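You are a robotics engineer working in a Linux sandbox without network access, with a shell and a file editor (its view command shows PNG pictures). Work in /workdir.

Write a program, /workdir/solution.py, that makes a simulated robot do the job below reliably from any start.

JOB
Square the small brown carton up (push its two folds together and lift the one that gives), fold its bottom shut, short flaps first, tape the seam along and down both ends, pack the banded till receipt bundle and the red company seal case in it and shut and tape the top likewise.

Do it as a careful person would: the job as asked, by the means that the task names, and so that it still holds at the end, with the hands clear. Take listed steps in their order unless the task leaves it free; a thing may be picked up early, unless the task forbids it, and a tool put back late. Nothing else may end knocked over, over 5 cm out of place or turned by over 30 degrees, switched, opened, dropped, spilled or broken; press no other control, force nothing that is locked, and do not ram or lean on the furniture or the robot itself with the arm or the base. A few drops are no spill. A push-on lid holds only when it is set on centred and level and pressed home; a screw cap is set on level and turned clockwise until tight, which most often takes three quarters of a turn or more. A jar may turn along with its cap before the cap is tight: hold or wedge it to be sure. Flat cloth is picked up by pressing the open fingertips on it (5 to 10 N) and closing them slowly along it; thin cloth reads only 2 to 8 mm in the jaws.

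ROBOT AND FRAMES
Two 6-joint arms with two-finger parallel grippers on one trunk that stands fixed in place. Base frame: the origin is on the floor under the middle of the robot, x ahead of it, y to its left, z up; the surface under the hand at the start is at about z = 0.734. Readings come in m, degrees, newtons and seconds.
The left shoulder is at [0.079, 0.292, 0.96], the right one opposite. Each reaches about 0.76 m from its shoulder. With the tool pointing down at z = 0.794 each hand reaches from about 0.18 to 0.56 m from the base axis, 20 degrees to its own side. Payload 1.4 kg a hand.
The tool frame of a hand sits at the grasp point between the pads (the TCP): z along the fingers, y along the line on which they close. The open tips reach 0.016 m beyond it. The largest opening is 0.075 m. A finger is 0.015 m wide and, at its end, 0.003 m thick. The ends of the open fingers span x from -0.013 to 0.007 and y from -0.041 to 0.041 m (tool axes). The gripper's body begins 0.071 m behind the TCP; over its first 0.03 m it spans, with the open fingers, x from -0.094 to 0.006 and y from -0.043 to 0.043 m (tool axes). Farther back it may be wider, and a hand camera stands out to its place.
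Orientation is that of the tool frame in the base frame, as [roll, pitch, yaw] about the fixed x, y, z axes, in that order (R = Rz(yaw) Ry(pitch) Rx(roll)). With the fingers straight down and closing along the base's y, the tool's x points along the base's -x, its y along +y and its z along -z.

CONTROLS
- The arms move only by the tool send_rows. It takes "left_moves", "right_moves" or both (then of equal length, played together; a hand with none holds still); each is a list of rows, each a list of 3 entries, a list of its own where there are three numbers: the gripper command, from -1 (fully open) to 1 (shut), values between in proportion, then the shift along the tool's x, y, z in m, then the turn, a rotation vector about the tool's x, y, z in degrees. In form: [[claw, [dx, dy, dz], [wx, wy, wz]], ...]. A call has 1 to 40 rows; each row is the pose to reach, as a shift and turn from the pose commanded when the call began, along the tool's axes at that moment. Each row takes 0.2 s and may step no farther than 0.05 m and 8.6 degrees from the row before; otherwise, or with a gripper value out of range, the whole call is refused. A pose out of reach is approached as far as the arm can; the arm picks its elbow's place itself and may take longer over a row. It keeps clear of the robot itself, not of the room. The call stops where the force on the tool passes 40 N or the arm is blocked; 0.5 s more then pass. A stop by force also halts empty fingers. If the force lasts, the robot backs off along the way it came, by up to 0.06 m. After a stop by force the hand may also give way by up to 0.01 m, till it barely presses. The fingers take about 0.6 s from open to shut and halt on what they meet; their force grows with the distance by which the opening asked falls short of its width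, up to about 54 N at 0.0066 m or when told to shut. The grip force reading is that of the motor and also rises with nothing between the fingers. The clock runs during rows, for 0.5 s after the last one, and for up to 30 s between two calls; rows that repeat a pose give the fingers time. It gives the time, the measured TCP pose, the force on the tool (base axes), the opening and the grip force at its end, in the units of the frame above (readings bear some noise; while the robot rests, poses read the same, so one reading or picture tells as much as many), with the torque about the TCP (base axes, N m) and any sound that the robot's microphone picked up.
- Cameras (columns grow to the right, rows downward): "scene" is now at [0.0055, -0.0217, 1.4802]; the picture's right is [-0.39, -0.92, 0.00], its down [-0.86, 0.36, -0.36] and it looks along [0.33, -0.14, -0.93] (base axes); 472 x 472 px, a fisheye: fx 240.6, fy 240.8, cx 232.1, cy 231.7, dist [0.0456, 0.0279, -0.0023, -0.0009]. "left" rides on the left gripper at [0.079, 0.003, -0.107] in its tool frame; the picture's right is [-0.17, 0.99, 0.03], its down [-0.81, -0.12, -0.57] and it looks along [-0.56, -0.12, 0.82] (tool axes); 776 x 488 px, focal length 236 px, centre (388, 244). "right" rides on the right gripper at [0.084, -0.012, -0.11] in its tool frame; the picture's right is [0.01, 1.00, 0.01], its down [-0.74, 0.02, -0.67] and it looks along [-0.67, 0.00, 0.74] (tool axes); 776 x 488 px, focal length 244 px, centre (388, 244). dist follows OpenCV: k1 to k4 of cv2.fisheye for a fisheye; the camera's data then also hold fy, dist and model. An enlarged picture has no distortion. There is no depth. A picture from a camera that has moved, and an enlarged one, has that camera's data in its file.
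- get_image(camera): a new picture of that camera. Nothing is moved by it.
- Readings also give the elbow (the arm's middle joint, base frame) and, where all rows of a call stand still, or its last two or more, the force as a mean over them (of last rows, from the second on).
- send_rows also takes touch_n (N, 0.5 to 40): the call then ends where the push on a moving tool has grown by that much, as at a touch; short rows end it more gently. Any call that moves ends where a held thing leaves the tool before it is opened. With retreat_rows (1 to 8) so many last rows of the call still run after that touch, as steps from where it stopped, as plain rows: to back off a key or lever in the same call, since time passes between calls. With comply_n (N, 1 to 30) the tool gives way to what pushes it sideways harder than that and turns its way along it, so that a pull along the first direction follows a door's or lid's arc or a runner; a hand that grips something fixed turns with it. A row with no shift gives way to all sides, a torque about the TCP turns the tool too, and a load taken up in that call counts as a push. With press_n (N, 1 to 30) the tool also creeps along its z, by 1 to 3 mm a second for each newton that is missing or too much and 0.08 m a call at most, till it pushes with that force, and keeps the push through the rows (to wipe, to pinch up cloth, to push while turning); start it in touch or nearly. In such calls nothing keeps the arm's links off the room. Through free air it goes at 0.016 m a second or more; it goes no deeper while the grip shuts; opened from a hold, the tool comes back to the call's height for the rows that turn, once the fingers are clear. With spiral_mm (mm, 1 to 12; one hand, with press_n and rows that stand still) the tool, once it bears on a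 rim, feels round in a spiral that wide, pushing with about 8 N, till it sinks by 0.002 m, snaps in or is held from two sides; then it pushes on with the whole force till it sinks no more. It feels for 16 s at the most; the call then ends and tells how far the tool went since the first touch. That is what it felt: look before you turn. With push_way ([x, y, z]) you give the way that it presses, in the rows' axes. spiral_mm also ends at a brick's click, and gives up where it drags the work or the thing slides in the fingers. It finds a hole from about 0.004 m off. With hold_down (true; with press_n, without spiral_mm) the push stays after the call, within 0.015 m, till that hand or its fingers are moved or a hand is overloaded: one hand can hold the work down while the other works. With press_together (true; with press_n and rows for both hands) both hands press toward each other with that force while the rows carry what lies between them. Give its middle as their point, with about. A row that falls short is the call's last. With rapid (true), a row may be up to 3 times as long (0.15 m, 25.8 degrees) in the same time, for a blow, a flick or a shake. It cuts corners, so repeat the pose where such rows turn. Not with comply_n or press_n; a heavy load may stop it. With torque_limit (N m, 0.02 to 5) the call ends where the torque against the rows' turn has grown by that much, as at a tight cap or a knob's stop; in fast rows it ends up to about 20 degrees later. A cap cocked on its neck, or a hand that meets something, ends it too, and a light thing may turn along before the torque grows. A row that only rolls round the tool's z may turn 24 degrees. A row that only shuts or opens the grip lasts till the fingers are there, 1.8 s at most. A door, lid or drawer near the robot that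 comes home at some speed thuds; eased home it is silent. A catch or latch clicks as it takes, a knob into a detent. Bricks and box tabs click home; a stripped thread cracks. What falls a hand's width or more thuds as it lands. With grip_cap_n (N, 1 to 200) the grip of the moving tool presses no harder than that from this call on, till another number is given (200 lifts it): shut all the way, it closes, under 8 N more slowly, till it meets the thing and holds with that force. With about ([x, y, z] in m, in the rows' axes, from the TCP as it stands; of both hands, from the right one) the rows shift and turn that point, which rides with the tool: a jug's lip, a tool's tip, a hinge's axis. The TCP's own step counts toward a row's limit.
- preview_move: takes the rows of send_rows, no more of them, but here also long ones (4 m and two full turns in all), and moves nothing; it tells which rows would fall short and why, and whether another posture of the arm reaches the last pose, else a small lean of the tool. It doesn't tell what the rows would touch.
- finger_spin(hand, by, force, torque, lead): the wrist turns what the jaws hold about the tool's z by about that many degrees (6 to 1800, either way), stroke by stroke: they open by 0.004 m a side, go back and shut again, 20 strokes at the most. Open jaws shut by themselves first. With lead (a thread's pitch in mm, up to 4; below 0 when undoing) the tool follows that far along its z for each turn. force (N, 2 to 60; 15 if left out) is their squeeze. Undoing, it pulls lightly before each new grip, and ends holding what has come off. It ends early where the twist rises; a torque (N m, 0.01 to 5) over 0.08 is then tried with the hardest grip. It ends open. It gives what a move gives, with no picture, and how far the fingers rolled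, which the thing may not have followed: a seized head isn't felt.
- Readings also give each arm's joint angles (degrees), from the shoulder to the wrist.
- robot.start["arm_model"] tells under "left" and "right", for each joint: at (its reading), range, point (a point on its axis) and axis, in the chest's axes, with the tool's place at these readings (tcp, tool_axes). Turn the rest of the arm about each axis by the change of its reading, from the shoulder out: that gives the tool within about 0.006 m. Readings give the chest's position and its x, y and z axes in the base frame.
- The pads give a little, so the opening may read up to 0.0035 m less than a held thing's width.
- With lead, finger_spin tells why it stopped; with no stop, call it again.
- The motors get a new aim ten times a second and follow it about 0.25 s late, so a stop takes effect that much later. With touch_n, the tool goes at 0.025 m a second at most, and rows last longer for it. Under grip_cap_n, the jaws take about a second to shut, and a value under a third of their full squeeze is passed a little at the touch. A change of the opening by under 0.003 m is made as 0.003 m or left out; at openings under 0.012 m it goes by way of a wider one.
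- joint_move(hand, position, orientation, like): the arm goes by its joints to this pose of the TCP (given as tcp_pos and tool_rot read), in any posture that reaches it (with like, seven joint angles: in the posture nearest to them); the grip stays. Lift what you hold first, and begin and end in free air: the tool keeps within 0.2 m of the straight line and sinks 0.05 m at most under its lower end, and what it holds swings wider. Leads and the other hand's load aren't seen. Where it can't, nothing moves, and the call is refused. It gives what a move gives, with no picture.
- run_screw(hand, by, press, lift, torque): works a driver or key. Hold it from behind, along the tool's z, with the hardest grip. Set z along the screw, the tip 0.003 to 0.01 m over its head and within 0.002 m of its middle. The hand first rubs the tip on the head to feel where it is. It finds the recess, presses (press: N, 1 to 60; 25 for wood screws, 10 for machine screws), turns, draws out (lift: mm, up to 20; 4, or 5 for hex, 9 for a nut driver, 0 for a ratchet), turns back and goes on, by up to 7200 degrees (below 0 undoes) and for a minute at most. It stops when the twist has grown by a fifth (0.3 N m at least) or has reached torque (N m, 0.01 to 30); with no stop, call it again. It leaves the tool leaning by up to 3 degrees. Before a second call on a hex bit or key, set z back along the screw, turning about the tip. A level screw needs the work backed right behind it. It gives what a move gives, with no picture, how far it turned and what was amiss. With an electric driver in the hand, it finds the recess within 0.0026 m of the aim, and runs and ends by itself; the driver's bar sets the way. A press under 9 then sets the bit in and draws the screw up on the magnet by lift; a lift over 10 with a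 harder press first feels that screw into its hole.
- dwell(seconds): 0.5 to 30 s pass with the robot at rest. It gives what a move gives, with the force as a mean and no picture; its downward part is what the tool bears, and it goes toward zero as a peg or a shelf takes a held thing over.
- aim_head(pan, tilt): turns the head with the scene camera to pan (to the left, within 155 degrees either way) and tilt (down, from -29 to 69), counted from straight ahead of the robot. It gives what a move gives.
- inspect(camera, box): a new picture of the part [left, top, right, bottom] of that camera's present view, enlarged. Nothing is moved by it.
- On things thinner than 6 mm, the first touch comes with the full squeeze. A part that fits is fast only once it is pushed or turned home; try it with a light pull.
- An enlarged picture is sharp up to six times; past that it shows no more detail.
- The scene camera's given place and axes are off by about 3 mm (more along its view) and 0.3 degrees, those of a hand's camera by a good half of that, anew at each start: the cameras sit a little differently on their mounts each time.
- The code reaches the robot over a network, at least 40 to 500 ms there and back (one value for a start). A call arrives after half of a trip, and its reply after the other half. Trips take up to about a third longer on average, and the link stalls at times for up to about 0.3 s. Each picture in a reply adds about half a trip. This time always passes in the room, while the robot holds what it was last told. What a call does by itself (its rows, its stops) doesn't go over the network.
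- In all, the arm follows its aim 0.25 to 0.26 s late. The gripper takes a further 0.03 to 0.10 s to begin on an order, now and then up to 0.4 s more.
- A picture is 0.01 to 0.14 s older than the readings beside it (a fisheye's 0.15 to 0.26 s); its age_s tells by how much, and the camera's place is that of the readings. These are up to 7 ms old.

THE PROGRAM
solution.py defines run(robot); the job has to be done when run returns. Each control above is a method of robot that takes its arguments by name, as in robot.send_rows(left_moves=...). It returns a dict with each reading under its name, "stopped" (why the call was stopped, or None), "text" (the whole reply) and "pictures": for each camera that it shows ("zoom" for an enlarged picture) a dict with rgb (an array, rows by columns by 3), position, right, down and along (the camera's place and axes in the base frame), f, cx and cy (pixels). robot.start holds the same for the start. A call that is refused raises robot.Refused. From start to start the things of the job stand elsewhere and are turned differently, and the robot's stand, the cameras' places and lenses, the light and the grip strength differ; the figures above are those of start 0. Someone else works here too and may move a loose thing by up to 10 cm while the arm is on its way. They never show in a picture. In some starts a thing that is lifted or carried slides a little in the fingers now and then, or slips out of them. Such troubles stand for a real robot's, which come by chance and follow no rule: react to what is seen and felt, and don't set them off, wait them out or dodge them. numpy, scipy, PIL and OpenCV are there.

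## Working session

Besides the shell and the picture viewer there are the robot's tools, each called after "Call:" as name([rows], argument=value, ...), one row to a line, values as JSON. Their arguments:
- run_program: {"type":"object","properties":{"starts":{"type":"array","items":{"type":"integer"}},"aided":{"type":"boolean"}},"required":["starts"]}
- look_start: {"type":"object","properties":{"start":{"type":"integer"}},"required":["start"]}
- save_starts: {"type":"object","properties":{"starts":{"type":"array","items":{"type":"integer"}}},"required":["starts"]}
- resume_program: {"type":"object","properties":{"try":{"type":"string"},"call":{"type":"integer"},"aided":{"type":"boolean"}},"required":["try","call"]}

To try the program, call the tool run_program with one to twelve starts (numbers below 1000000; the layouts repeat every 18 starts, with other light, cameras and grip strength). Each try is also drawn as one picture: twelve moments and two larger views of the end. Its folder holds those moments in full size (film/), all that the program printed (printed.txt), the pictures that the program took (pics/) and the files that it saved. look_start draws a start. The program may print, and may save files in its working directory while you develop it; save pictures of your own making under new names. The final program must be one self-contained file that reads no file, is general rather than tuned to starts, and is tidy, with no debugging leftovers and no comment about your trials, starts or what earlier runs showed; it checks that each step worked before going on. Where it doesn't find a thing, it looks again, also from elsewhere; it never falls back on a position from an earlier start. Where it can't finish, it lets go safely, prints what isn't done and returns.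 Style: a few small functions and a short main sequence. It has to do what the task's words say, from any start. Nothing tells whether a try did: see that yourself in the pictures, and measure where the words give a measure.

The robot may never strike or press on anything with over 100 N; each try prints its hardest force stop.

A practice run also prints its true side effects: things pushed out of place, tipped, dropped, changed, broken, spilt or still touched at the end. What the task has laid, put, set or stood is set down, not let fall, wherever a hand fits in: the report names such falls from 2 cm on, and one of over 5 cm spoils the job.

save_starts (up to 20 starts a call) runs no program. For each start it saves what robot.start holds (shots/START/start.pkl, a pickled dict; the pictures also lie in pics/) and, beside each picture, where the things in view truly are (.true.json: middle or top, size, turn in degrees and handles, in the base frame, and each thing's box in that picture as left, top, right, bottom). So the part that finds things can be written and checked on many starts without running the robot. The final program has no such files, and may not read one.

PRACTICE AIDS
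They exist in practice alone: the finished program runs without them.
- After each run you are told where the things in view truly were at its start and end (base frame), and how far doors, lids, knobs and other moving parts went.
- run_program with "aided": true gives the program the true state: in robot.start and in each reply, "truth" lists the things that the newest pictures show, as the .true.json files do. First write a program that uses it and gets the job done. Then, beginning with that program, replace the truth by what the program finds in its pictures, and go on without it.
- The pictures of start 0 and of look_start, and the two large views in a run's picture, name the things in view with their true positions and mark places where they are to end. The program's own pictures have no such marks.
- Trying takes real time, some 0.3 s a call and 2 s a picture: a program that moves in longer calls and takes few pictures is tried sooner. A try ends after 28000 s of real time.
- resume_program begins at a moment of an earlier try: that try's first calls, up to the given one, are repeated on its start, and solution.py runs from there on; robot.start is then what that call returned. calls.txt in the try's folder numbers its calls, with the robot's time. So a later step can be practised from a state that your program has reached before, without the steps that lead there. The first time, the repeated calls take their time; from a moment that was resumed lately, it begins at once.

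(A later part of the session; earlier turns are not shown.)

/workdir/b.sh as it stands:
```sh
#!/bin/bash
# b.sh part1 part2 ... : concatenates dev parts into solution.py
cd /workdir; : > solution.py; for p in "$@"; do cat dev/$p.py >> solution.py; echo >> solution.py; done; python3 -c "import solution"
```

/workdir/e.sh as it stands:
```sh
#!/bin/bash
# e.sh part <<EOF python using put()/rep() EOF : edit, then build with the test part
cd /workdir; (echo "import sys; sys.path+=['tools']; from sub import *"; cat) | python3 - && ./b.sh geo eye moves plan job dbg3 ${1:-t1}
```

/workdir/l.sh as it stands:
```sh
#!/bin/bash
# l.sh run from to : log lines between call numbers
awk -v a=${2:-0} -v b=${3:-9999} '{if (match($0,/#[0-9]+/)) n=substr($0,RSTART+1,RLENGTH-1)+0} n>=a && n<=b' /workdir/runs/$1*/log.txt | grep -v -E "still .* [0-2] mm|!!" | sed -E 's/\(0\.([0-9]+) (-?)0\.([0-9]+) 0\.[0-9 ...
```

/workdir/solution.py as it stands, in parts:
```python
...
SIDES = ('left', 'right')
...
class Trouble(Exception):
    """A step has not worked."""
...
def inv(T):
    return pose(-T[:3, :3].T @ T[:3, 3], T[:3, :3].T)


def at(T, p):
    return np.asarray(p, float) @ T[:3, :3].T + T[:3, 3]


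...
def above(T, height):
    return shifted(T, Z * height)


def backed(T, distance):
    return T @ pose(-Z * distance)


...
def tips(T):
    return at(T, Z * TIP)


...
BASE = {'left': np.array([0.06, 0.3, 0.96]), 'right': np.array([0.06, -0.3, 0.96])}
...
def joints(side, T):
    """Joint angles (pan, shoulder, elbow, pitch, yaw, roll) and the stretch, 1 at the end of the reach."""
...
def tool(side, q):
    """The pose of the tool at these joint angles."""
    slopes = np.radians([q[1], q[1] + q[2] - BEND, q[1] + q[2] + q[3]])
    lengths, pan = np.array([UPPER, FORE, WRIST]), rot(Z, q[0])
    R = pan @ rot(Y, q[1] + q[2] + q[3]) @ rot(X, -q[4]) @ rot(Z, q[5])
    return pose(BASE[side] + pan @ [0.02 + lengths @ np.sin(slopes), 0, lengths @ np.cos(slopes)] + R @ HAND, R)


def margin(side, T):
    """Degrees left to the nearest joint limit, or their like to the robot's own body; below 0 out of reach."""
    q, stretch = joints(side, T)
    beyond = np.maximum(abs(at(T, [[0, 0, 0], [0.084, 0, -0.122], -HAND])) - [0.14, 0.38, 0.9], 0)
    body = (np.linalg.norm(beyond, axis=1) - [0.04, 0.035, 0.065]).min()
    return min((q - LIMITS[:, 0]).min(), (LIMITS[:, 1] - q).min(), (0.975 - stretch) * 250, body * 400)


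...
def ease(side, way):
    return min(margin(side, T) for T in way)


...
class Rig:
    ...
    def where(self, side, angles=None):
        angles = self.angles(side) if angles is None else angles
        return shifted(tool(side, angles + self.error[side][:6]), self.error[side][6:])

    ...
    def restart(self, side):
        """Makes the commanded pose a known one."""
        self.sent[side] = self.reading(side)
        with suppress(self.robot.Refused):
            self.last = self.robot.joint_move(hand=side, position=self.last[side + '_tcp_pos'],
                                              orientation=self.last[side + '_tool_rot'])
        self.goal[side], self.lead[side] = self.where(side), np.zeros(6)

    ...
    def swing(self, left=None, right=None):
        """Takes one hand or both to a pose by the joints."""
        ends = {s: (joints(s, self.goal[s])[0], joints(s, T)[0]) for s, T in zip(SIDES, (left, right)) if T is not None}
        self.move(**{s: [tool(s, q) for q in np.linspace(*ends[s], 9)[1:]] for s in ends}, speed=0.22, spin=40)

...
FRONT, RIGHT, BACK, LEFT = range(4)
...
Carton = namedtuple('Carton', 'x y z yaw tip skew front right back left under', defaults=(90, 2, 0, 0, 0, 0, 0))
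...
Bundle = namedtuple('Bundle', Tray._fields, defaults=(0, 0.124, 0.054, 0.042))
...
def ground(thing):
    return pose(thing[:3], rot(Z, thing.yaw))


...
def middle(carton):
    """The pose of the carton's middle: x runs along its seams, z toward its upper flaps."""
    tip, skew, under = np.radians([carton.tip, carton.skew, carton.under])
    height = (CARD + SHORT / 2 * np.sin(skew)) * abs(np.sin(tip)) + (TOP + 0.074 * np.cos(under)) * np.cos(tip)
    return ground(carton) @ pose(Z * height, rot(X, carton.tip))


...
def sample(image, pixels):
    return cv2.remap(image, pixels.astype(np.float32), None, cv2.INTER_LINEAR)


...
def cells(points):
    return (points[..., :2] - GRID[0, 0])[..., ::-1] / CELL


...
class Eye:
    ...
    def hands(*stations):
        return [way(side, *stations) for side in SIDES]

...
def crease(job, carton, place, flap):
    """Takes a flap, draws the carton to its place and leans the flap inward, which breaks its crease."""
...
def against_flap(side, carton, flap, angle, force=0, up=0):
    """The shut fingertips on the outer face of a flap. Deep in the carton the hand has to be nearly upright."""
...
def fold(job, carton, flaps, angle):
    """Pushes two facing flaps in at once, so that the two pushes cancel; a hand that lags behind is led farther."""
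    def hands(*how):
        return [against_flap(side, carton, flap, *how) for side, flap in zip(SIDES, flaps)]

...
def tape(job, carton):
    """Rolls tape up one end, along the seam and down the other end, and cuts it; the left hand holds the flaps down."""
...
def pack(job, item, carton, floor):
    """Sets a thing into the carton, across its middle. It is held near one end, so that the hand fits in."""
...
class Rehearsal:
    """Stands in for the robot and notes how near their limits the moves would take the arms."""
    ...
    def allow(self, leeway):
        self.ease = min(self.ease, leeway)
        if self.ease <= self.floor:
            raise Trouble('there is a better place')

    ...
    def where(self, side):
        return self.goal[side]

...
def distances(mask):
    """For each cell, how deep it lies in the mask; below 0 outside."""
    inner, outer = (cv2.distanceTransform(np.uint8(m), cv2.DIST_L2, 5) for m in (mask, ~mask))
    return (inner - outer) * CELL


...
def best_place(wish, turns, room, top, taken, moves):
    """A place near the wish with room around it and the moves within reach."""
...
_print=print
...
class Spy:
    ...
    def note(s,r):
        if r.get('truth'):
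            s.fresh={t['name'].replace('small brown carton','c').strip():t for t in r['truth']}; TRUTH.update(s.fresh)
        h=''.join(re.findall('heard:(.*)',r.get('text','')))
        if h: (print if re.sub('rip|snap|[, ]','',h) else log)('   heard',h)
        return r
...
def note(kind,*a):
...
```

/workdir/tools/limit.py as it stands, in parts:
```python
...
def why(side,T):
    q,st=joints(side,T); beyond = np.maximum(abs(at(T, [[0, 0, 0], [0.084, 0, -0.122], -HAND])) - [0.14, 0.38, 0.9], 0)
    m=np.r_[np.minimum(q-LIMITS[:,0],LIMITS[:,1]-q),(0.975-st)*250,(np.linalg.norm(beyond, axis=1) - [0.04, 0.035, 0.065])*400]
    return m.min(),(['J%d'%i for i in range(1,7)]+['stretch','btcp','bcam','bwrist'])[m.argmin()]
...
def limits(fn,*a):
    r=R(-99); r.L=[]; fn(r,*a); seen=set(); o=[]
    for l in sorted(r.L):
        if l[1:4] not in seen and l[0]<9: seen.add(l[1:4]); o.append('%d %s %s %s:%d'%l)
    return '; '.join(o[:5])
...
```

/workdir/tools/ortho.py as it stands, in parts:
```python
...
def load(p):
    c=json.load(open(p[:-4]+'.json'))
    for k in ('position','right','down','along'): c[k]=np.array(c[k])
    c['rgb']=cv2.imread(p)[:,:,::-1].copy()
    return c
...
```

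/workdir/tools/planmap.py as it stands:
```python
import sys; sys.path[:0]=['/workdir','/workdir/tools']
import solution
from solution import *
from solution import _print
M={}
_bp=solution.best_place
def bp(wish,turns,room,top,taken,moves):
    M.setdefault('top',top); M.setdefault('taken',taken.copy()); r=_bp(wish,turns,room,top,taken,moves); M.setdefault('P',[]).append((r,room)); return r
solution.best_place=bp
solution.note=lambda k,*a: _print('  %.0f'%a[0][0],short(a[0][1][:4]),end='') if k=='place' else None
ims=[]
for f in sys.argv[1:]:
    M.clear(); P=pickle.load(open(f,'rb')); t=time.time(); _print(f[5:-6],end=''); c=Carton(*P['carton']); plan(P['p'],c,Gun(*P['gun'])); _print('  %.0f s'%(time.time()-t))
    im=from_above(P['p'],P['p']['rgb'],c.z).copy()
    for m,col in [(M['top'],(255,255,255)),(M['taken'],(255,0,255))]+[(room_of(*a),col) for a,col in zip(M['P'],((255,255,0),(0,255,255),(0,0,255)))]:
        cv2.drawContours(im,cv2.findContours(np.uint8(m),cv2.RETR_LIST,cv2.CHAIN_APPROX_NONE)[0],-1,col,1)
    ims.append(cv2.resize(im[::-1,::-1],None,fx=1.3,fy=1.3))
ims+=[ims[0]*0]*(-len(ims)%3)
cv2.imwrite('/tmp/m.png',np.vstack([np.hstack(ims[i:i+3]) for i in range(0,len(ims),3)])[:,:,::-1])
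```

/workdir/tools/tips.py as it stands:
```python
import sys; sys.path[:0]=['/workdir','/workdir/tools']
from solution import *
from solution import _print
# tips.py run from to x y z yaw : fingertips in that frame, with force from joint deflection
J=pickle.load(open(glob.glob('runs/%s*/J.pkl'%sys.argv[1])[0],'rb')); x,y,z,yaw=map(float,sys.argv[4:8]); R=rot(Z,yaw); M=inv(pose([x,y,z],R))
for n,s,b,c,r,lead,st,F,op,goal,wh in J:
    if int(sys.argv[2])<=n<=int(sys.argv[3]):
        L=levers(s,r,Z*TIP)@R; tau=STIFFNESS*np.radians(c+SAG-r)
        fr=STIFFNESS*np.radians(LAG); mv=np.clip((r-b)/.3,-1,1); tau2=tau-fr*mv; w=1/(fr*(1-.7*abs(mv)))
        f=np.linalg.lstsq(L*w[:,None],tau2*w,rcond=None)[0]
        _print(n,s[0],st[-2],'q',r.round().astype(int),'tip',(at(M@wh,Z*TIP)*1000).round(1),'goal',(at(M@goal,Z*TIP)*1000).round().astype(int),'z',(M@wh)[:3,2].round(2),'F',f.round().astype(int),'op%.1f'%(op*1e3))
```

Call:
resume_program(try="078_start3", call=168, aided=true)

```text
start 3: the program ran to its end; ended at 468 s after 30 calls; force stops 0; side effects: none; picture: runs/083_start3/film.png
truly, at the start (base frame, m): small brown carton middle [0.455, -0.065, 0.724], turned -75.0 degrees; banded till receipt bundle middle [0.528, 0.183, 0.747], turned 130.0 degrees; small brown carton inside top [0.412, -0.076, 0.801], turned -75.0 degrees; red company seal case middle [0.619, 0.2, 0.74], turned -54.0 degrees; small brown carton front bottom flap middle [0.37, -0.088, 0.724], turned to 0.0 degrees (shut 90.0, open 0.0); small brown carton left bottom flap middle [0.366, -0.058, 0.731], turned to 0.0 degrees (shut 90.0, open 0.0); small brown carton back bottom flap middle [0.409, -0.232, 0.733], turned to 0.0 degrees (shut 90.0, open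 0.0); small brown carton left wall middle [0.448, -0.035, 0.731], turned to 2.0 degrees (shut 90.0, open 0.0); small brown carton back wall middle [0.494, -0.209, 0.733], turned to 178.0 degrees (shut 90.0, open 0.0); small brown carton left top flap middle [0.53, -0.013, 0.731], turned to 0.0 degrees (shut 90.0, open 0.0); small brown carton front top flap middle [0.541, -0.041, 0.724], turned to 0.0 degrees (shut 90.0, open 0.0); small brown carton back top flap middle [0.58, -0.186, 0.733], turned to 0.0 degrees (shut 90.0, open 0.0); carton leaflet middle [0.778, -0.192, 0.855], turned -92.0 degrees; outgoing goods tray middle [0.541, 0.24, 0.728], turned -66.0 degrees
truly, at the end (base frame, m): small brown carton middle [0.389, -0.202, 0.849], turned -51.0 degrees; banded till receipt bundle middle [0.528, 0.183, 0.747], turned 130.0 degrees; red company seal case middle [0.619, 0.2, 0.74], turned -54.0 degrees; small brown carton front bottom flap middle [0.41, -0.185, 0.926], turned to 45.7 degrees (shut 90.0, open 0.0); red tape gun middle [0.44, -0.622, 0.751], turned 30.0 degrees
truly, parts that move: small brown carton front bottom flap turns from 90 (shut) to 0 (open) degrees: 0 at the start, 0 to 87.5 on the way, 45.7 at the end; small brown carton left bottom flap turns from 90 (shut) to 0 (open) degrees: 0 at the start, 0 to 90 on the way, 88.8 at the end; small brown carton back bottom flap turns from 90 (shut) to 0 (open) degrees: 0 at the start, 0 to 90.3 on the way, 50.1 at the end; small brown carton left wall turns from 90 (shut) to 0 (open) degrees: 2 at the start, 2 to 87.4 on the way, 87.4 at the end; small brown carton back wall turns from 90 (shut) to 0 (open) degrees: 178 at the start, 92.6 to 178 on the way, 92.6 at the end; small brown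 carton left top flap turns from 90 (shut) to 0 (open) degrees: 0 at the start, -1.3 to 0 on the way, -1.3 at the end; small brown carton front top flap turns from 90 (shut) to 0 (open) degrees: 0 at the start, -0.9 to 0.1 on the way, -0.9 at the end; small brown carton back top flap turns from 90 (shut) to 0 (open) degrees: 0 at the start, -0.5 to 1.5 on the way, 1.5 at the end
```

```bash
cd /workdir && ./l.sh 083 | sed -E 's/F\[[^]]*\]//g; s/op 0.0 0.0//'
```

```text
 #169 see 0.82 (448 -164 -48 0 86 16 89 18 85 0) | FBF=17
 #173 l e[ 0 -1 -5]  r e[-2 -2 -6]   BBF=18 FBF=17 LBF=88 RBF=89 RW=87 [ 0.443 -0.165 0.849] y-47.0
 #175 l e[18 7 11]  r e[-2 -4 -6]   BBF=30 FBF=28 LBF=88 RBF=89 RW=87 [ 0.445 -0.159 0.849] y-50.0
 #177 l e[23 7 14]  r e[-3 -6 -5]   BBF=38 FBF=32 LBF=88 RBF=89 RW=87 [ 0.446 -0.159 0.849] y-50.0
 #179 l e[28 6 21]  r e[-2 -8 -4]   BBF=44 FBF=40 LBF=88 RBF=89 RW=87 [ 0.446 -0.159 0.849] y-50.0
 #181 l e[31 3 25]  r e[-1 -9 -1]   BBF=55 FBF=47 LBF=89 RBF=89 RW=87 [ 0.445 -0.158 0.849] y-50.0
 #183 l e[33 -1 29]  r e[ 2 -8 3]   BBF=63 FBF=55 LBF=89 RBF=89 RW=87 [ 0.445 -0.158 0.849] y-50.0
 #185 l e[29 -6 31]  r e[ 7 -5 7]   BBF=70 FBF=62 LBF=89 RBF=89 RW=87 [ 0.445 -0.157 0.849] y-50.0
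 #187 l e[ 19 -12 30]  r e[13 -1 12]   BBF=83 FBF=69 LBF=89 RBF=90 RW=87 [ 0.445 -0.157 0.849] y-50.0
 #189 l e[ 12 -17 33]  r e[22 4 19]   BBF=87 FBF=75 LBF=89 RBF=90 RW=87 [ 0.445 -0.157 0.849] y-50.0
 #191 l e[ 5 -27 44]  r e[31 10 23]   BBF=90 FBF=88 LBF=90 RBF=90 RW=87 [ 0.445 -0.157 0.849] y-50.0
 tips [-22. 19. 54.] [-28. -24. 52.] aim [-17. 27. 53.] lead [ 4. 10. 6.] [-7. -3. 3.]
 #193 l e[ 1 2 -4]  r e[0 0 5]   BBF=50 FBF=46 LBF=89 RBF=89 RW=87 [ 0.451 -0.157 0.849] y-51.0
 #195 see 0.84 (449 -160 -52 0 86 43 87 29 85 0) | FBF=46
```

```bash
cd /workdir && ./e.sh all <<'E'
put('plan','''def best_place(wish, turns, room, top, taken, moves):
    """A place near the wish with room around it and the moves within reach."""
    clear, inside, best = distances(~taken), distances(top > 0), (-30, wish)
    steps = np.arange(-0.24, 0.25, 0.01)
    for cost, dx, dy, turn in sorted((np.linalg.norm(np.multiply(d, [25, 25, 0.1])), *d) for d in product(steps, steps, turns)):
        place = wish._replace(x=wish.x + dx, y=wish.y + dy, yaw=wish.yaw + turn)
        whole, core = cells(at(ground(place), [[room], [room * 0.45]]))
        space = min(400 * sample(clear, whole).min(), 300 * sample(inside, core).min(), 6)
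        with suppress(Trouble):
            rehearsal = Rehearsal(best[0] + cost + 0.5)
            rehearsal.allow(space)
            moves(rehearsal, place)
            best = rehearsal.ease - cost, place
    note('place', best, wish)
    return best[1]
''')
rep('plan','''    def move(self, left=None, right=None, **pace):
        for side, way in zip(SIDES, (left, right)):
            if way is not None:
                way = np.reshape(way, (-1, 4, 4))
                self.ease, self.goal[side] = min(self.ease, ease(side, way)), way[-1]
        if self.ease <= self.floor:
            raise Trouble('a place is out of reach')
''','''    def allow(self, leeway):
        self.ease = min(self.ease, leeway)
        if self.ease <= self.floor:
            raise Trouble('there is a better place')

    def move(self, left=None, right=None, **pace):
        for side, way in zip(SIDES, (left, right)):
            for T in np.reshape([] if way is None else way, (-1, 4, 4)):
                self.allow(margin(side, T))
                self.goal[side] = T
''','''    job.ease, upright = 300 * at(inv(ground(place)), BASE['left'])[1], place._replace(under=90)
    pack(job, Bundle(0.4, 0.2, place.z), upright, 0.01)
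    for carton in (place, upright):
        tape(job, carton)
        for flap in range(4):
            crease(job, carton, place, flap)
        fold(job, carton, (LEFT, RIGHT), 165)
        fold(job, carton, (BACK, FRONT), 90)
''','''    job.allow(300 * at(inv(ground(place)), BASE['left'])[1])
    for carton in (place._replace(under=90), place):
        tape(job, carton)
        fold(job, carton, (LEFT, RIGHT), 165)
        fold(job, carton, (BACK, FRONT), 90)
        for flap in range(4):
            crease(job, carton, place, flap)
    pack(job, Bundle(0.4, 0.2, place.z), place._replace(under=90), 0.01)
''')
E
python3 tools/planmap.py runs/078_start{1,2,3,4,12}/P.pkl runs/076_start8/P.pkl; python3 - <<'E'
from solution import *
from solution import _print
sys=__import__('sys'); sys.path+=['tools']
from limit import why
for r,ns in (('078_start2',(57,87,94,101)),):
  for n,s,b,c,rd,lead,st,F,op,goal,wh in pickle.load(open(f'runs/{r}/J.pkl','rb')):
    if n in ns or n-3 in ns: _print(n,st[-2],why(s,tool(s,c)),why(s,tool(s,rd)),at(tool(s,c),[[0,0,0],[.084,0,-.122]]).ravel())
E
grep -A3 -m2 'row 6 (row 6' runs/078_start2/printed.txt | cut -c1-300 | head -3
```

```text
078_start1  -2 (0.430 -0.120 0.727 -46)  -1 (0.440 -0.290 0.727 -100)  -1 (0.430 -0.690 0.727 10)  47 s
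078_start2  -4 (0.420 -0.120 0.730 -49)  -7 (0.420 -0.180 0.730 -90)  4 (0.420 -0.620 0.730 30)  60 s
078_start3  -0 (0.440 -0.110 0.721 -46)  5 (0.450 -0.130 0.721 -100)  5 (0.420 -0.600 0.721 40)  52 s
078_start4  -2 (0.380 -0.140 0.742 -52)  3 (0.450 -0.230 0.742 -90)  3 (0.420 -0.660 0.742 20)  102 s
078_start12  -0 (0.430 -0.100 0.736 -46)  3 (0.430 -0.100 0.736 -100)  6 (0.420 -0.580 0.736 40)  58 s
076_start8  -0 (0.430 -0.100 0.735 -46)  5 (0.440 -0.110 0.735 -100)  5 (0.430 -0.590 0.735 40)  68 s
90 swing (np.float64(7.110405102464995), 'J4') (np.float64(7.71629462245167), 'J4') [0.165 0.48  1.041 0.116 0.386 1.145]
90 swing (np.float64(8.632187592458237), 'J4') (np.float64(9.368904697764592), 'J4') [ 0.134 -0.508  1.047  0.091 -0.406  1.146]
97 swing (np.float64(7.821741148423158), 'J4') (np.float64(7.792088019067791), 'J4') [0.169 0.484 1.031 0.121 0.395 1.139]
97 swing (np.float64(8.632187592458237), 'J4') (np.float64(9.563308298191288), 'J4') [ 0.134 -0.508  1.047  0.093 -0.405  1.146]
104 swing (np.float64(7.6164027584137415), 'J4') (np.float64(7.706201393432451), 'J4') [0.166 0.481 1.041 0.116 0.387 1.144]
104 swing (np.float64(8.63218759245828), 'J4') (np.float64(9.323068323205163), 'J4') [ 0.134 -0.508  1.047  0.091 -0.406  1.146]
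#87   !! ["right hand out of reach, approached as far as the arm can: row 6 (row 6: the arm would meet the robot's body; short by 0.005 m and 0.0 degrees)"] ['attempt:1092', 'slide:680', 'move:238']
#94   !! ["right hand out of reach, approached as far as the arm can: row 6 (row 6: the arm would meet the robot's body; short by 0.007 m and 0.0 degrees)"] ['attempt:1092', 'slide:680', 'move:238']
#101   !! ["right hand out of reach, approached as far as the arm can: row 6 (row 6: the arm would meet the robot's body; short by 0.007 m and 0.0 degrees)"] ['attempt:1092', 'slide:680', 'move:238']
```

View /tmp/m.png

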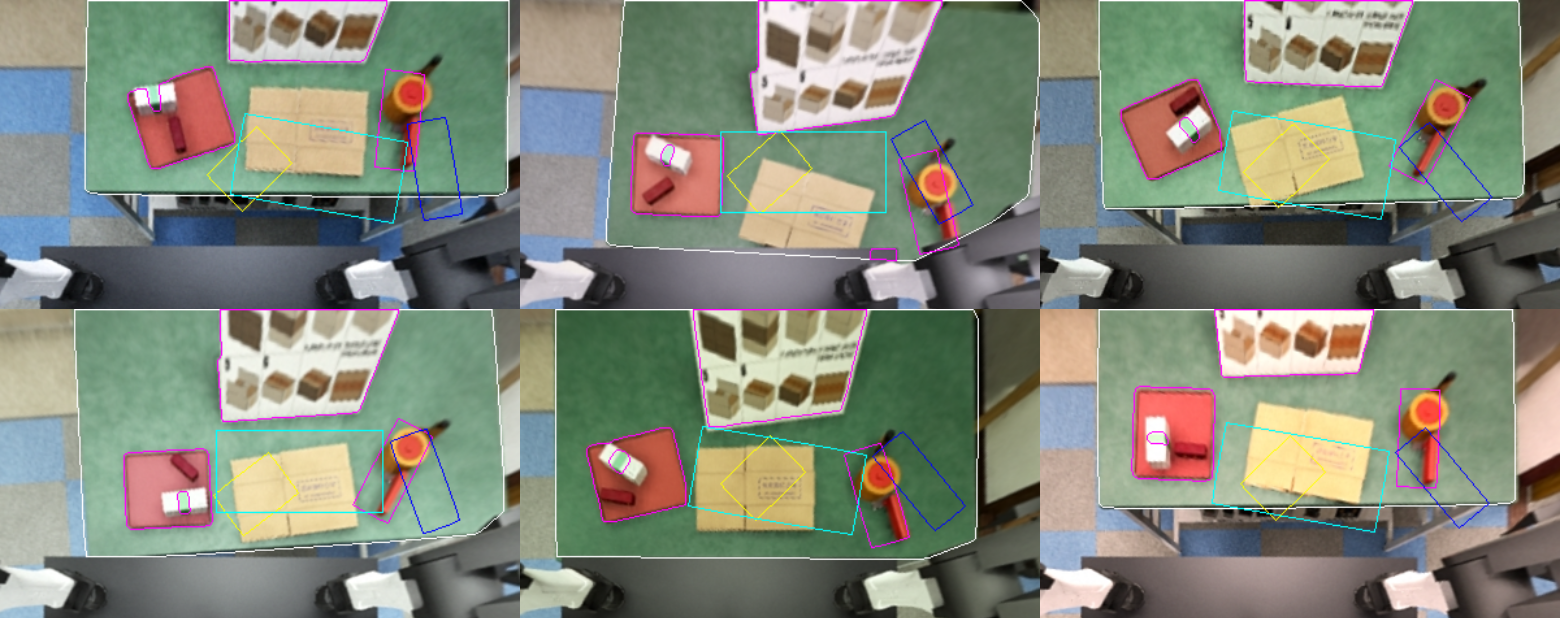

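```bash
cd /workdir && cat > tools/envelope.py <<'E'
import sys; sys.path[:0]=['/workdir','/workdir/tools']
from limit import *
from solution import _print
from multiprocessing import Pool
def one(a):
    x,y,z=a
    yaw=np.degrees(np.arctan2(y-.3,x-.06)-np.arcsin(.025/np.hypot(y-.3,x-.06)))
    return '%.2f %.2f %.0f: '%(x,y,yaw)+'; '.join(l for l in limits(work_standing,Carton(x,y,z,yaw,0,90)).split('; ') if l and int(l.split()[0])<5)
z=float(sys.argv[1])
_print('\n'.join(Pool(4).map(one,[(x,y,z) for y in (-.12,-.16,-.2) for x in (.38,.41,.44,.47)])))
E
nproc; python3 tools/envelope.py .73; grep -n "roll((\|job.move(\*map(shifted\|job.approach(carton, \*hands(-10" solution.py | cut -c1-110
```

```text
2
0.38 -0.12 -55: -4 bcam r tape:912; 1 stretch l fold:814
0.41 -0.12 -53: -3 bcam r tape:912; 0 stretch l fold:814; 3 J4 l fold:814
0.44 -0.12 -50: -4 J4 l fold:814; 0 stretch l fold:814; 4 bcam r tape:912
0.47 -0.12 -48: -17 J4 l fold:814; -14 J4 r fold:814; -5 stretch r fold:814; -1 stretch l fold:814; 2 stretch l tape:918
0.38 -0.16 -58: -5 bcam r tape:912; -1 J4 l fold:814; 0 stretch l fold:814
0.41 -0.16 -55: -11 J4 l fold:814; -2 bcam r tape:912; -2 stretch l fold:814
0.44 -0.16 -53: -17 J4 l fold:814; -4 stretch l fold:814; -2 stretch l tape:918
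0.47 -0.16 -51: -23 stretch l fold:814; -9 J4 r fold:814; -9 stretch l tape:918; 2 stretch r fold:814
0.38 -0.20 -60: -17 J4 l fold:814; -5 bcam r tape:912; -2 stretch l fold:814; -1 stretch l tape:918
0.41 -0.20 -57: -20 stretch l fold:814; -7 stretch l tape:918; -2 bcam r tape:912
0.44 -0.20 -55: -26 stretch l fold:814; -13 stretch l tape:918; 3 stretch l pack:957
0.47 -0.20 -53: -28 stretch l fold:814; -21 stretch l tape:918; -6 stretch l pack:957; -5 J4 r fold:818; 4 stretch l true_up:770
810:    job.approach(carton, *hands(-10, 0, 0.07))
814:        job.move(*map(shifted, hands(step, force), lead), speed=0.05)
901:        roll((0.145, -0.058, 92), (0.119, -0.058, 92), speed=0.06)
902:        roll((0.119, -0.058, 92), (0.119, -0.016, 92), push=-4.5 * X)
903:        roll((0.122, -0.01, 92), (0.122, 0.016, 92), (0.105, 0.016, 90), speed=0.06)
904:        roll((0.105, 0.01, 90), (0.06, 0.01, 88), push=-5 * Z)
908:        roll((0, 0.01, 72), (-0.1, 0.01, 42), push=-5 * Z)
909:        roll((-0.105, 0.016, 38), (-0.128, 0.014, 30), (-0.128, -0.013, 30), (-0.119, -0.013, 32), speed=0
910:        roll((-0.119, -0.013, 32), push=4 * X)
911:        roll((-0.126, -0.013, 32), (-0.126, -0.028, 32), (-0.119, -0.028, 32), speed=0.06)
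912:        roll((-0.119, -0.028, 32), (-0.119, -0.048, 33), (-0.119, -0.062, 37), push=4 * X)
913:        roll((-0.119, -0.058, 60), push=3 * X)
914:        roll((-0.135, -0.05, 60), speed=0.1)
```

```bash
cd /workdir && sed -n '85,94p' runs/078_start2/calls.txt | cut -c1-150; python3 tools/tips.py 078_start2 84 92 .287 -.231 .73 -108; grep -h '!!' runs/07*/printed.txt | cut -c1-260 | sed 's/out of reach, approached as far as the arm can//' | awk '!s[$NF $(NF-1) $(NF-2)]++' | head
```

```text
85 160.4 s send_rows
86 160.5 s inspect
87 162.4 s send_rows
88 163.2 s joint_move
89 164.0 s joint_move
90 168.0 s send_rows
91 168.0 s inspect
92 170.9 s send_rows
93 171.0 s inspect
94 172.8 s send_rows
85 r swing q [-15   3 136  39   2   0] tip [120.7   4.2  88.7] goal [120   1  88] z [-0.    0.01 -1.  ] F [ 0  0 -2] op10.1
89 r slide q [-15  18 143  18   2   0] tip [120.1   2.9  13.1] goal [120   3  13] z [-0.  0. -1.] F [1 1 8] op10.1
90 l swing q [ 58 -11 100  80   2  -1] tip [-650.3 -334.4  293.1] goal [-650 -334  290] z [-0.18  0.04 -0.98] F [ 0  0 -5] op75.0
90 r swing q [-71 -11 100  79   2  -1] tip [310.4 -59.1 294.6] goal [309 -59 290] z [ 0.16  0.11 -0.98] F [-1  1 -3] op10.1
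92 r swing q [-14   5 136  39   2  -2] tip [120.8   1.4  84.6] goal [120   2  88] z [-0.   -0.02 -1.  ] F [1 0 1] op10.1
#191   !! ['stopped in row 8 (right hand): the held thing left the tool; the commanded pose is now the measured one'] ['swing:243', 'move:1382', 'move:238']
#316   !! ['stopped in row 5 (left hand): the held thing left the tool; the commanded pose is now the measured one'] ['attempt:1085', 'pack:925', 'move:238']
#51   !! ["right hand : row 8 (row 8: the arm would meet the robot's body; short by 0.01 m and 8.0 degrees)"] ['look_round:610', 'swing:243', 'move:238']
#135   !! ['stops so far: 1, the hardest at 40 N', 'stopped in row 5 (left hand): the force on the tool passed its limit at 40 N (the readings are from after the stop); the commanded pose is now the measured one'] ['attempt:1092', 'square:711', 'move:238']
#87   !! ["right hand : row 6 (row 6: the arm would meet the robot's body; short by 0.005 m and 0.0 degrees)"] ['attempt:1092', 'slide:680', 'move:238']
```

```bash
cd /workdir && python3 - <<'E'
from solution import *
from solution import _print
for under in (0,90):
  c=Carton(.44,-.16,.73,-53,0,90,under=under)
  for step, force in list(zip(np.linspace(30, 165, 9), (3, 3.5, 4, 4.5, 5, 5, 5.5, 6, 7.5)))[3:]:
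    _print(under,int(step),*['| %s %s %.2f'%(s[0],joints(s,T)[0][3].round(),joints(s,T)[1]) for s,f in zip(SIDES,(LEFT,RIGHT)) for T in (against_flap(s,c,f,step),against_flap(s,c,f,step,force))])
S=pickle.load(open('shots/0/start.pkl','rb')); _print([j['range'] for j in S['arm_model']['left']['joints']] if 'joints' in S['arm_model']['left'] else S['arm_model']['left'].keys())
E
```

```text
0 80 | l 41.0 0.85 | l 43.0 0.85 | r 75.0 0.89 | r 74.0 0.89
0 97 | l 47.0 0.88 | l 51.0 0.87 | r 74.0 0.89 | r 72.0 0.89
0 114 | l 54.0 0.90 | l 59.0 0.90 | r 80.0 0.93 | r 77.0 0.92
0 131 | l 62.0 0.92 | l 68.0 0.92 | r 74.0 0.91 | r 71.0 0.91
0 148 | l 70.0 0.95 | l 78.0 0.94 | r 70.0 0.90 | r 66.0 0.90
0 165 | l 75.0 0.96 | l 85.0 0.95 | r 67.0 0.89 | r 61.0 0.89
90 80 | l 26.0 0.80 | l 28.0 0.80 | r 72.0 0.90 | r 71.0 0.90
90 97 | l 33.0 0.83 | l 37.0 0.83 | r 71.0 0.90 | r 69.0 0.90
90 114 | l 40.0 0.86 | l 45.0 0.85 | r 65.0 0.88 | r 62.0 0.88
90 131 | l 47.0 0.88 | l 54.0 0.88 | r 60.0 0.87 | r 56.0 0.87
90 148 | l 55.0 0.91 | l 63.0 0.90 | r 56.0 0.86 | r 51.0 0.86
90 165 | l 59.0 0.92 | l 70.0 0.91 | r 53.0 0.85 | r 47.0 0.85
dict_keys(['at', 'range', 'point', 'axis', 'slides', 'tcp', 'tool_axes'])
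```

```bash
cd /workdir && ./e.sh all <<'E'
rep('geo','''def margin(side, T):''','''def bent(side, T, change):
    return tool(side, joints(side, T)[0] + change)


def margin(side, T):''','''        short = [float(distance) for distance in re.findall(r'short by (\\S+) m', self.last['text'])]
        trouble = self.last['stopped'] or max(short, default=0) > 0.015 and 'an arm falls short'
        if trouble or short:
            note('short', self.last['text'])
            for side in SIDES:
                self.restart(side)
        if trouble:
            raise Trouble(trouble)
''','''        trouble = self.last['stopped'] or 'short by' in self.last['text'] and 'an arm falls short'
        if trouble:
            note('short', self.last['text'])
            for side in SIDES:
                self.restart(side)
            raise Trouble(trouble)
''','import re\n','')
rep('dbg3','import pickle,','import re,pickle,')
rep('eye','''            self.rig.swing(**{side: tool(side, q)})
            pictures.append''','''            with suppress(Trouble):
                self.rig.swing(**{side: tool(side, q)})
            pictures.append''')
rep('moves','''    lead = np.zeros((2, 3))
''','''    lead = np.zeros((2, 6))
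''','map(shifted, hands(step, force), lead)','map(bent, SIDES, hands(step, force), lead)',
'''np.clip(lead + [0.8 * (tips(T) - tips(job.where(s))) for s, T in zip(SIDES, hands(step))], -0.025, 0.025)''',
'''np.clip(lead + [0.8 * (joints(s, T)[0] - joints(s, job.where(s))[0]) for s, T in zip(SIDES, hands(step))], -6, 6)''',
"tool('right', joints('right', ready)[0] - [30, 0, 0, 0, 0, 0])","bent('right', ready, [-30, 0, 0, 0, 0, 0])",
"tool('left', joints('left', T)[0] - [0, 0, 0, slack, 0, 0])","bent('left', T, [0, 0, 0, -slack, 0, 0])",
"(-0.119, -0.048, 33), (-0.119, -0.062, 37)","(-0.119, -0.046, 35), (-0.119, -0.061, 41)",
"backed(job.where('left'), 0.02), above(beside, 0.09)]","backed(job.where('left'), 0.02), above(backed(beside, 0.05), 0.065)]")
rep('job',"tool(side, joints(side, self.goal[side])[0] - [0, 15, 0, 0, 0, 0])","bent(side, self.goal[side], [0, -15, 0, 0, 0, 0])")
rep('dbg3',"*(a[3]@middle(a[2])[:3,:3]*1000).round())","*a[3][:,3:].round())")
E
python3 tools/envelope.py .73;  grep -n "job.move(left=\[above(beside\|job.move(left=\[job.where\|job.move(left=\[mouth, pl" solution.py | cut -c1-60
```

```text
0.38 -0.12 -55: -1 bcam r tape:914
0.41 -0.12 -53: 1 bcam r tape:914
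0.44 -0.12 -50: 
0.47 -0.12 -48: -13 J4 r fold:820; -4 stretch r fold:816; 2 stretch l tape:920
0.38 -0.16 -58: -1 bcam r tape:914
0.41 -0.16 -55: 1 bcam r tape:914
0.44 -0.16 -53: -1 stretch l tape:920
0.47 -0.16 -51: -8 J4 r fold:820; -7 stretch l tape:920; -4 stretch l fold:816; -4 stretch r fold:816
0.38 -0.20 -60: -2 bcam r tape:914; 0 stretch l tape:920
0.41 -0.20 -57: -5 stretch l tape:920; -1 stretch l fold:816; 2 bcam r tape:913
0.44 -0.20 -55: -12 stretch l tape:920; -10 stretch l fold:820; 3 stretch l pack:959
0.47 -0.20 -53: -18 stretch l fold:820; -18 stretch l tape:920; -6 stretch l pack:959; -5 J4 r fold:820; -2 stretch r fold:816
909:        job.move(left=[above(beside, 0.03), beside, load
920:        job.move(left=[job.where('left'), backed(job.whe
959:    job.move(left=[mouth, place], speed=0.06)
```

```bash
cd /workdir && ./e.sh all <<'E'
rep('moves',"above(backed(beside, 0.05), 0.065)]","bent('left', beside, [0, -10, 0, 0, 0, 0])]")
rep('plan',"Carton(0.43, -0.12, carton.z, -46, 0, 90), (-6, -3, 0, 3, 6)","Carton(0.435, -0.13, carton.z, -50, 0, 90), (-6, -3, 0, 3, 6)")
E
python3 tools/planmap.py runs/078_start{1,2,3,4,12}/P.pkl runs/076_start8/P.pkl
```

```text
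078_start1  1 (0.435 -0.130 0.727 -47)  0 (0.445 -0.290 0.727 -100)  -1 (0.430 -0.690 0.727 10)  33 s
078_start2  0 (0.415 -0.140 0.730 -50)  -7 (0.405 -0.190 0.730 -100)  4 (0.440 -0.610 0.730 30)  43 s
078_start3  2 (0.445 -0.130 0.721 -47)  4 (0.445 -0.130 0.721 -100)  5 (0.420 -0.600 0.721 40)  24 s
078_start4  4 (0.415 -0.150 0.742 -50)  1 (0.455 -0.220 0.742 -90)  3 (0.390 -0.660 0.742 30)  16 s
078_start12  3 (0.425 -0.130 0.736 -47)  2 (0.455 -0.130 0.736 -90)  5 (0.420 -0.590 0.736 40)  35 s
076_start8  2 (0.435 -0.130 0.735 -47)  2 (0.435 -0.130 0.735 -100)  5 (0.450 -0.590 0.735 40)  45 s
```

Call:
run_program(starts=[1,2,3,4,12], aided=true)

```text
start 1: the program ran to its end; ended at 687 s after 297 calls; force stops 0; side effects: none; picture: runs/084_start1/film.png
truly, at the start (base frame, m): small brown carton middle [0.546, -0.217, 0.728], turned -94.0 degrees; banded till receipt bundle middle [0.623, 0.161, 0.751], turned 99.0 degrees; small brown carton inside top [0.502, -0.214, 0.805], turned -94.0 degrees; red company seal case middle [0.522, 0.099, 0.745], turned -166.0 degrees; small brown carton left bottom flap middle [0.464, -0.181, 0.735], turned to 0.0 degrees (shut 90.0, open 0.0); small brown carton front bottom flap middle [0.458, -0.211, 0.728], turned to 0.0 degrees (shut 90.0, open 0.0); small brown carton back bottom flap middle [0.448, -0.36, 0.737], turned to 0.0 degrees (shut 90.0, open 0.0); small brown carton left wall middle [0.548, -0.187, 0.735], turned to 2.0 degrees (shut 90.0, open 0.0); small brown carton back wall middle [0.536, -0.366, 0.737], turned to 178.0 degrees (shut 90.0, open 0.0); small brown carton left top flap middle [0.633, -0.192, 0.735], turned to 0.0 degrees (shut 90.0, open 0.0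); small brown carton front top flap middle [0.635, -0.223, 0.728], turned to 0.0 degrees (shut 90.0, open 0.0); small brown carton back top flap middle [0.625, -0.372, 0.737], turned to 0.0 degrees (shut 90.0, open 0.0)
truly, at the end (base frame, m): small brown carton middle [0.49, -0.078, 0.779], turned -46.0 degrees; banded till receipt bundle middle [0.638, 0.087, 0.751], turned 99.0 degrees; small brown carton inside top [0.434, -0.131, 0.734], turned -46.0 degrees; red company seal case middle [0.522, 0.099, 0.745], turned -166.0 degrees; small brown carton back top flap middle [0.384, -0.189, 0.868], turned to 0.7 degrees (shut 90.0, open 0.0)
truly, parts that move: small brown carton left bottom flap turns from 90 (shut) to 0 (open) degrees: 0 at the start, 0 to 162.9 on the way, 90 at the end; small brown carton front bottom flap turns from 90 (shut) to 0 (open) degrees: 0 at the start, -6 to 90.3 on the way, 90.2 at the end; small brown carton back bottom flap turns from 90 (shut) to 0 (open) degrees: 0 at the start, -13.6 to 90.3 on the way, 90.3 at the end; small brown carton left wall turns from 90 (shut) to 0 (open) degrees: 2 at the start, 2 to 129.2 on the way, 87.4 at the end; small brown carton back wall turns from 90 (shut) to 0 (open) degrees: 178 at the start, 50.8 to 178 on the way, 92.6 at the end; small brown carton left top flap turns from 90 (shut) to 0 (open) degrees: 0 at the start, -1.4 to 0 on the way, -1.1 at the end; small brown carton front top flap turns from 90 (shut) to 0 (open) degrees: 0 at the start, -15.8 to 3.5 on the way, -11.1 at the end; small brown carton back top flap turns from 90 (shut) to 0 (open) degrees: 0 at the start, 0 to 1.4 on the way, 0.7 at the end
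#273 pack: the left hand does not hold what it should
#297 TROUBLE in 9 pack_goods the bundle is not to be seen as it should be

start 2: the program ran to its end; ended at 388 s after 161 calls; force stops 0; side effects: none; picture: runs/084_start2/film.png
truly, at the start (base frame, m): small brown carton middle [0.314, -0.157, 0.734], turned -108.0 degrees; banded till receipt bundle middle [0.46, 0.186, 0.756], turned -115.0 degrees; small brown carton inside top [0.271, -0.144, 0.81], turned -108.0 degrees; red company seal case middle [0.357, 0.219, 0.75], turned 125.0 degrees; small brown carton left wall middle [0.323, -0.129, 0.74], turned to 2.0 degrees (shut 90.0, open 0.0); small brown carton left bottom flap middle [0.242, -0.103, 0.74], turned to 0.0 degrees (shut 90.0, open 0.0); outgoing goods tray middle [0.411, 0.165, 0.738], turned 88.0 degrees; small brown carton front bottom flap middle [0.229, -0.131, 0.734], turned to 0.0 degrees (shut 90.0, open 0.0); small brown carton left top flap middle [0.404, -0.154, 0.74], turned to 0.0 degrees (shut 90.0, open 0.0); small brown carton back wall middle [0.269, -0.3, 0.743], turned to 178.0 degrees (shut 90.0, open 0.0); small brown carton front top flap middle [0.399, -0.184, 0.734], turned to 0.0 degrees (shut 90.0, open 0.0); small brown carton back bottom flap middle [0.184, -0.274, 0.743], turned to 0.0 degrees (shut 90.0, open 0.0); small brown carton back top flap middle [0.353, -0.327, 0.743], turned to 0.0 degrees (shut 90.0, open 0.0); carton leaflet middle [0.661, -0.278, 0.865], turned -82.0 degrees
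truly, at the end (base frame, m): small brown carton middle [0.422, -0.151, 0.734], turned -99.0 degrees; banded till receipt bundle middle [0.46, 0.186, 0.756], turned -115.0 degrees; small brown carton inside top [0.377, -0.144, 0.81], turned -99.0 degrees; red company seal case middle [0.357, 0.219, 0.75], turned 125.0 degrees; small brown carton right bottom flap middle [0.314, -0.289, 0.793], turned to 0.0 degrees (shut 90.0, open 0.0); small brown carton back bottom flap middle [0.319, -0.23, 0.855], turned to 0.0 degrees (shut 90.0, open 0.0); small brown carton right wall middle [0.398, -0.302, 0.793], turned to 51.4 degrees (shut 90.0, open 0.0); small brown carton back wall middle [0.407, -0.243, 0.855], turned to 128.6 degrees (shut 90.0, open 0.0); red tape gun middle [0.442, -0.613, 0.761], turned 29.0 degrees
truly, parts that move: small brown carton left wall turns from 90 (shut) to 0 (open) degrees: 2 at the start, 2 to 114 on the way, 51.4 at the end; small brown carton left bottom flap turns from 90 (shut) to 0 (open) degrees: 0 at the start, 0 to 0 on the way, 0 at the end; small brown carton front bottom flap turns from 90 (shut) to 0 (open) degrees: 0 at the start, 0 to 0 on the way, 0 at the end; small brown carton left top flap turns from 90 (shut) to 0 (open) degrees: 0 at the start, 0 to 0 on the way, 0 at the end; small brown carton back wall turns from 90 (shut) to 0 (open) degrees: 178 at the start, 66 to 178 on the way, 128.6 at the end; small brown carton front top flap turns from 90 (shut) to 0 (open) degrees: 0 at the start, -0.1 to 0.1 on the way, 0 at the end; small brown carton back bottom flap turns from 90 (shut) to 0 (open) degrees: 0 at the start, 0 to 0 on the way, 0 at the end; small brown carton back top flap turns from 90 (shut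) to 0 (open) degrees: 0 at the start, 0 to 0 on the way, 0 at the end
#57   !! ["right hand out of reach, approached as far as the arm can: row 24 (row 24: the arm would meet the robot's body; short by 0.007 m and 6.0 degrees)"] ['look_round:619', 'swing:247', 'move:242']
#118 stand_up: a place is out of reach
#130 stand_up: a place is out of reach
#142 stand_up: a place is out of reach
#154 stand_up: a place is out of reach
#160 TROUBLE in 2 stand 4 tries have failed

start 3: the program ran to its end; ended at 902 s after 373 calls; force stops 0; side effects: none; picture: runs/084_start3/film.png
truly, at the start (base frame, m): small brown carton middle [0.455, -0.065, 0.724], turned -75.0 degrees; banded till receipt bundle middle [0.528, 0.183, 0.747], turned 130.0 degrees; small brown carton inside top [0.412, -0.076, 0.801], turned -75.0 degrees; red company seal case middle [0.619, 0.2, 0.74], turned -54.0 degrees; small brown carton front bottom flap middle [0.37, -0.088, 0.724], turned to 0.0 degrees (shut 90.0, open 0.0); small brown carton left bottom flap middle [0.366, -0.058, 0.731], turned to 0.0 degrees (shut 90.0, open 0.0); small brown carton back bottom flap middle [0.409, -0.232, 0.733], turned to 0.0 degrees (shut 90.0, open 0.0); small brown carton left wall middle [0.448, -0.035, 0.731], turned to 2.0 degrees (shut 90.0, open 0.0); small brown carton back wall middle [0.494, -0.209, 0.733], turned to 178.0 degrees (shut 90.0, open 0.0); small brown carton left top flap middle [0.53, -0.013, 0.731], turned to 0.0 degrees (shut 90.0, open 0.0); small brown carton front top flap middle [0.541, -0.041, 0.724], turned to 0.0 degrees (shut 90.0, open 0.0); small brown carton back top flap middle [0.58, -0.186, 0.733], turned to 0.0 degrees (shut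 90.0, open 0.0); carton leaflet middle [0.778, -0.192, 0.855], turned -92.0 degrees; outgoing goods tray middle [0.541, 0.24, 0.728], turned -66.0 degrees
truly, at the end (base frame, m): small brown carton middle [0.511, -0.082, 0.775], turned -50.0 degrees; banded till receipt bundle middle [0.453, -0.146, 0.749], turned -142.0 degrees; red company seal case middle [0.45, -0.156, 0.784], turned 24.0 degrees; red tape gun middle [0.422, -0.6, 0.751], turned 40.0 degrees; small brown carton back top flap middle [0.398, -0.186, 0.864], turned to -0.0 degrees (shut 90.0, open 0.0)
truly, parts that move: small brown carton front bottom flap turns from 90 (shut) to 0 (open) degrees: 0 at the start, -4.6 to 90.3 on the way, 90 at the end; small brown carton left bottom flap turns from 90 (shut) to 0 (open) degrees: 0 at the start, 0 to 162.6 on the way, 89.7 at the end; small brown carton back bottom flap turns from 90 (shut) to 0 (open) degrees: 0 at the start, -12.5 to 90.3 on the way, 90 at the end; small brown carton left wall turns from 90 (shut) to 0 (open) degrees: 2 at the start, 2 to 130.3 on the way, 88 at the end; small brown carton back wall turns from 90 (shut) to 0 (open) degrees: 178 at the start, 49.7 to 178 on the way, 92 at the end; small brown carton left top flap turns from 90 (shut) to 0 (open) degrees: 0 at the start, -3.8 to 162.8 on the way, 96.7 at the end; small brown carton front top flap turns from 90 (shut) to 0 (open) degrees: 0 at the start, -13.2 to 3.6 on the way, -11 at the end; small brown carton back top flap turns from 90 (shut) to 0 (open) degrees: 0 at the start, -0.5 to 6.2 on the way, -0 at the end
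#327 fold: the flaps have not gone all the way
#347 fold: the flaps have not gone all the way
#367 fold: the flaps have not gone all the way
#373 TROUBLE in 10 fold_short_flaps 3 tries have failed

start 4: the program ran to its end; ended at 1076 s after 431 calls; force stops 0; side effects: none; picture: runs/084_start4/film.png
truly, at the start (base frame, m): small brown carton middle [0.373, -0.175, 0.742], turned -82.0 degrees; banded till receipt bundle middle [0.345, 0.079, 0.764], turned 97.0 degrees; small brown carton inside top [0.329, -0.182, 0.818], turned -82.0 degrees; red company seal case middle [0.454, 0.082, 0.757], turned -131.0 degrees; small brown carton left bottom flap middle [0.285, -0.157, 0.748], turned to 0.0 degrees (shut 90.0, open 0.0); small brown carton left wall middle [0.369, -0.146, 0.748], turned to 2.0 degrees (shut 90.0, open 0.0); small brown carton front bottom flap middle [0.285, -0.188, 0.742], turned to 0.0 degrees (shut 90.0, open 0.0); small brown carton back wall middle [0.394, -0.324, 0.751], turned to 178.0 degrees (shut 90.0, open 0.0); small brown carton back bottom flap middle [0.306, -0.336, 0.751], turned to 0.0 degrees (shut 90.0, open 0.0); small brown carton left top flap middle [0.453, -0.134, 0.748], turned to 0.0 degrees (shut 90.0, open 0.0); small brown carton front top flap middle [0.461, -0.163, 0.742], turned to 0.0 degrees (shut 90.0, open 0.0); small brown carton back top flap middle [0.482, -0.311, 0.751], turned to 0.0 degrees (shut 90.0, open 0.0); outgoing goods tray middle [0.393, 0.135, 0.746], turned -87.0 degrees; carton leaflet middle [0.715, -0.232, 0.873], turned -86.0 degrees; red tape gun middle [0.458, -0.557, 0.769], turned -27.0 degrees
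truly, at the end (base frame, m): small brown carton middle [0.478, -0.098, 0.792], turned -49.0 degrees; banded till receipt bundle middle [0.416, -0.158, 0.765], turned -140.0 degrees; red tape gun middle [0.454, -0.558, 0.769], turned -27.0 degrees
truly, parts that move: small brown carton left bottom flap turns from 90 (shut) to 0 (open) degrees: 0 at the start, -1.5 to 163.7 on the way, 89.7 at the end; small brown carton left wall turns from 90 (shut) to 0 (open) degrees: 2 at the start, 2 to 130.1 on the way, 87.4 at the end; small brown carton front bottom flap turns from 90 (shut) to 0 (open) degrees: 0 at the start, -6.8 to 90.3 on the way, 90 at the end; small brown carton back wall turns from 90 (shut) to 0 (open) degrees: 178 at the start, 49.9 to 178 on the way, 92.6 at the end; small brown carton back bottom flap turns from 90 (shut) to 0 (open) degrees: 0 at the start, -13.3 to 90.3 on the way, 90 at the end; small brown carton left top flap turns from 90 (shut) to 0 (open) degrees: 0 at the start, -4.6 to 163.6 on the way, 91.6 at the end; small brown carton front top flap turns from 90 (shut) to 0 (open) degrees: 0 at the start, -14.3 to 90.2 on the way, 90.2 at the end; small brown carton back top flap turns from 90 (shut) to 0 (open) degrees: 0 at the start, -1.2 to 90.3 on the way, 90.3 at the end
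#51   !! ["right hand out of reach, approached as far as the arm can: row 8 (row 8: the arm would meet the robot's body; short by 0.011 m and 8.0 degrees)"] ['look_round:619', 'swing:247', 'move:242']
#431 OK

start 12: the program ran to its end; ended at 1184 s after 510 calls; force stops 0; side effects: none; picture: runs/084_start12/film.png
truly, at the start (base frame, m): small brown carton middle [0.396, 0.0, 0.738], turned -90.0 degrees; banded till receipt bundle middle [0.459, 0.316, 0.761], turned 58.0 degrees; small brown carton inside top [0.352, 0.0, 0.815], turned -90.0 degrees; red company seal case middle [0.366, 0.337, 0.755], turned 81.0 degrees; red tape gun middle [0.381, -0.451, 0.765], turned 17.0 degrees; small brown carton right wall middle [0.397, -0.18, 0.741], turned to 2.0 degrees (shut 90.0, open 0.0); small brown carton right bottom flap middle [0.312, -0.18, 0.741], turned to -0.0 degrees (shut 90.0, open 0.0); small brown carton right top flap middle [0.482, -0.18, 0.741], turned to -0.0 degrees (shut 90.0, open 0.0); small brown carton back wall middle [0.397, -0.15, 0.747], turned to 178.0 degrees (shut 90.0, open 0.0); small brown carton back bottom flap middle [0.308, -0.15, 0.747], turned to 0.0 degrees (shut 90.0, open 0.0); small brown carton back top flap middle [0.486, -0.149, 0.747], turned to 0.0 degrees (shut 90.0, open 0.0); outgoing goods tray middle [0.437, 0.282, 0.742], turned 104.0 degrees
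truly, at the end (base frame, m): small brown carton middle [0.471, -0.083, 0.789], turned -41.0 degrees; red tape gun middle [0.376, -0.448, 0.765], turned 17.0 degrees
truly, parts that move: small brown carton right wall turns from 90 (shut) to 0 (open) degrees: 2 at the start, 2 to 129.7 on the way, 87.4 at the end; small brown carton right bottom flap turns from 90 (shut) to 0 (open) degrees: -0 at the start, -0 to 163.2 on the way, 89.7 at the end; small brown carton right top flap turns from 90 (shut) to 0 (open) degrees: -0 at the start, -0 to 164.4 on the way, 90 at the end; small brown carton back wall turns from 90 (shut) to 0 (open) degrees: 178 at the start, 50.3 to 178 on the way, 92.6 at the end; small brown carton back bottom flap turns from 90 (shut) to 0 (open) degrees: 0 at the start, -11.1 to 90.3 on the way, 90 at the end; small brown carton back top flap turns from 90 (shut) to 0 (open) degrees: 0 at the start, -1.4 to 90.3 on the way, 90.3 at the end; small brown carton left top flap turns from 90 (shut) to 0 (open) degrees: 0 at the start, -4.2 to 162.8 on the way, 90 at the end; small brown carton left wall turns from 90 (shut) to 0 (open) degrees: 2 at the start, 2 to 129.7 on the way, 87.4 at the end
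#510 OK
```

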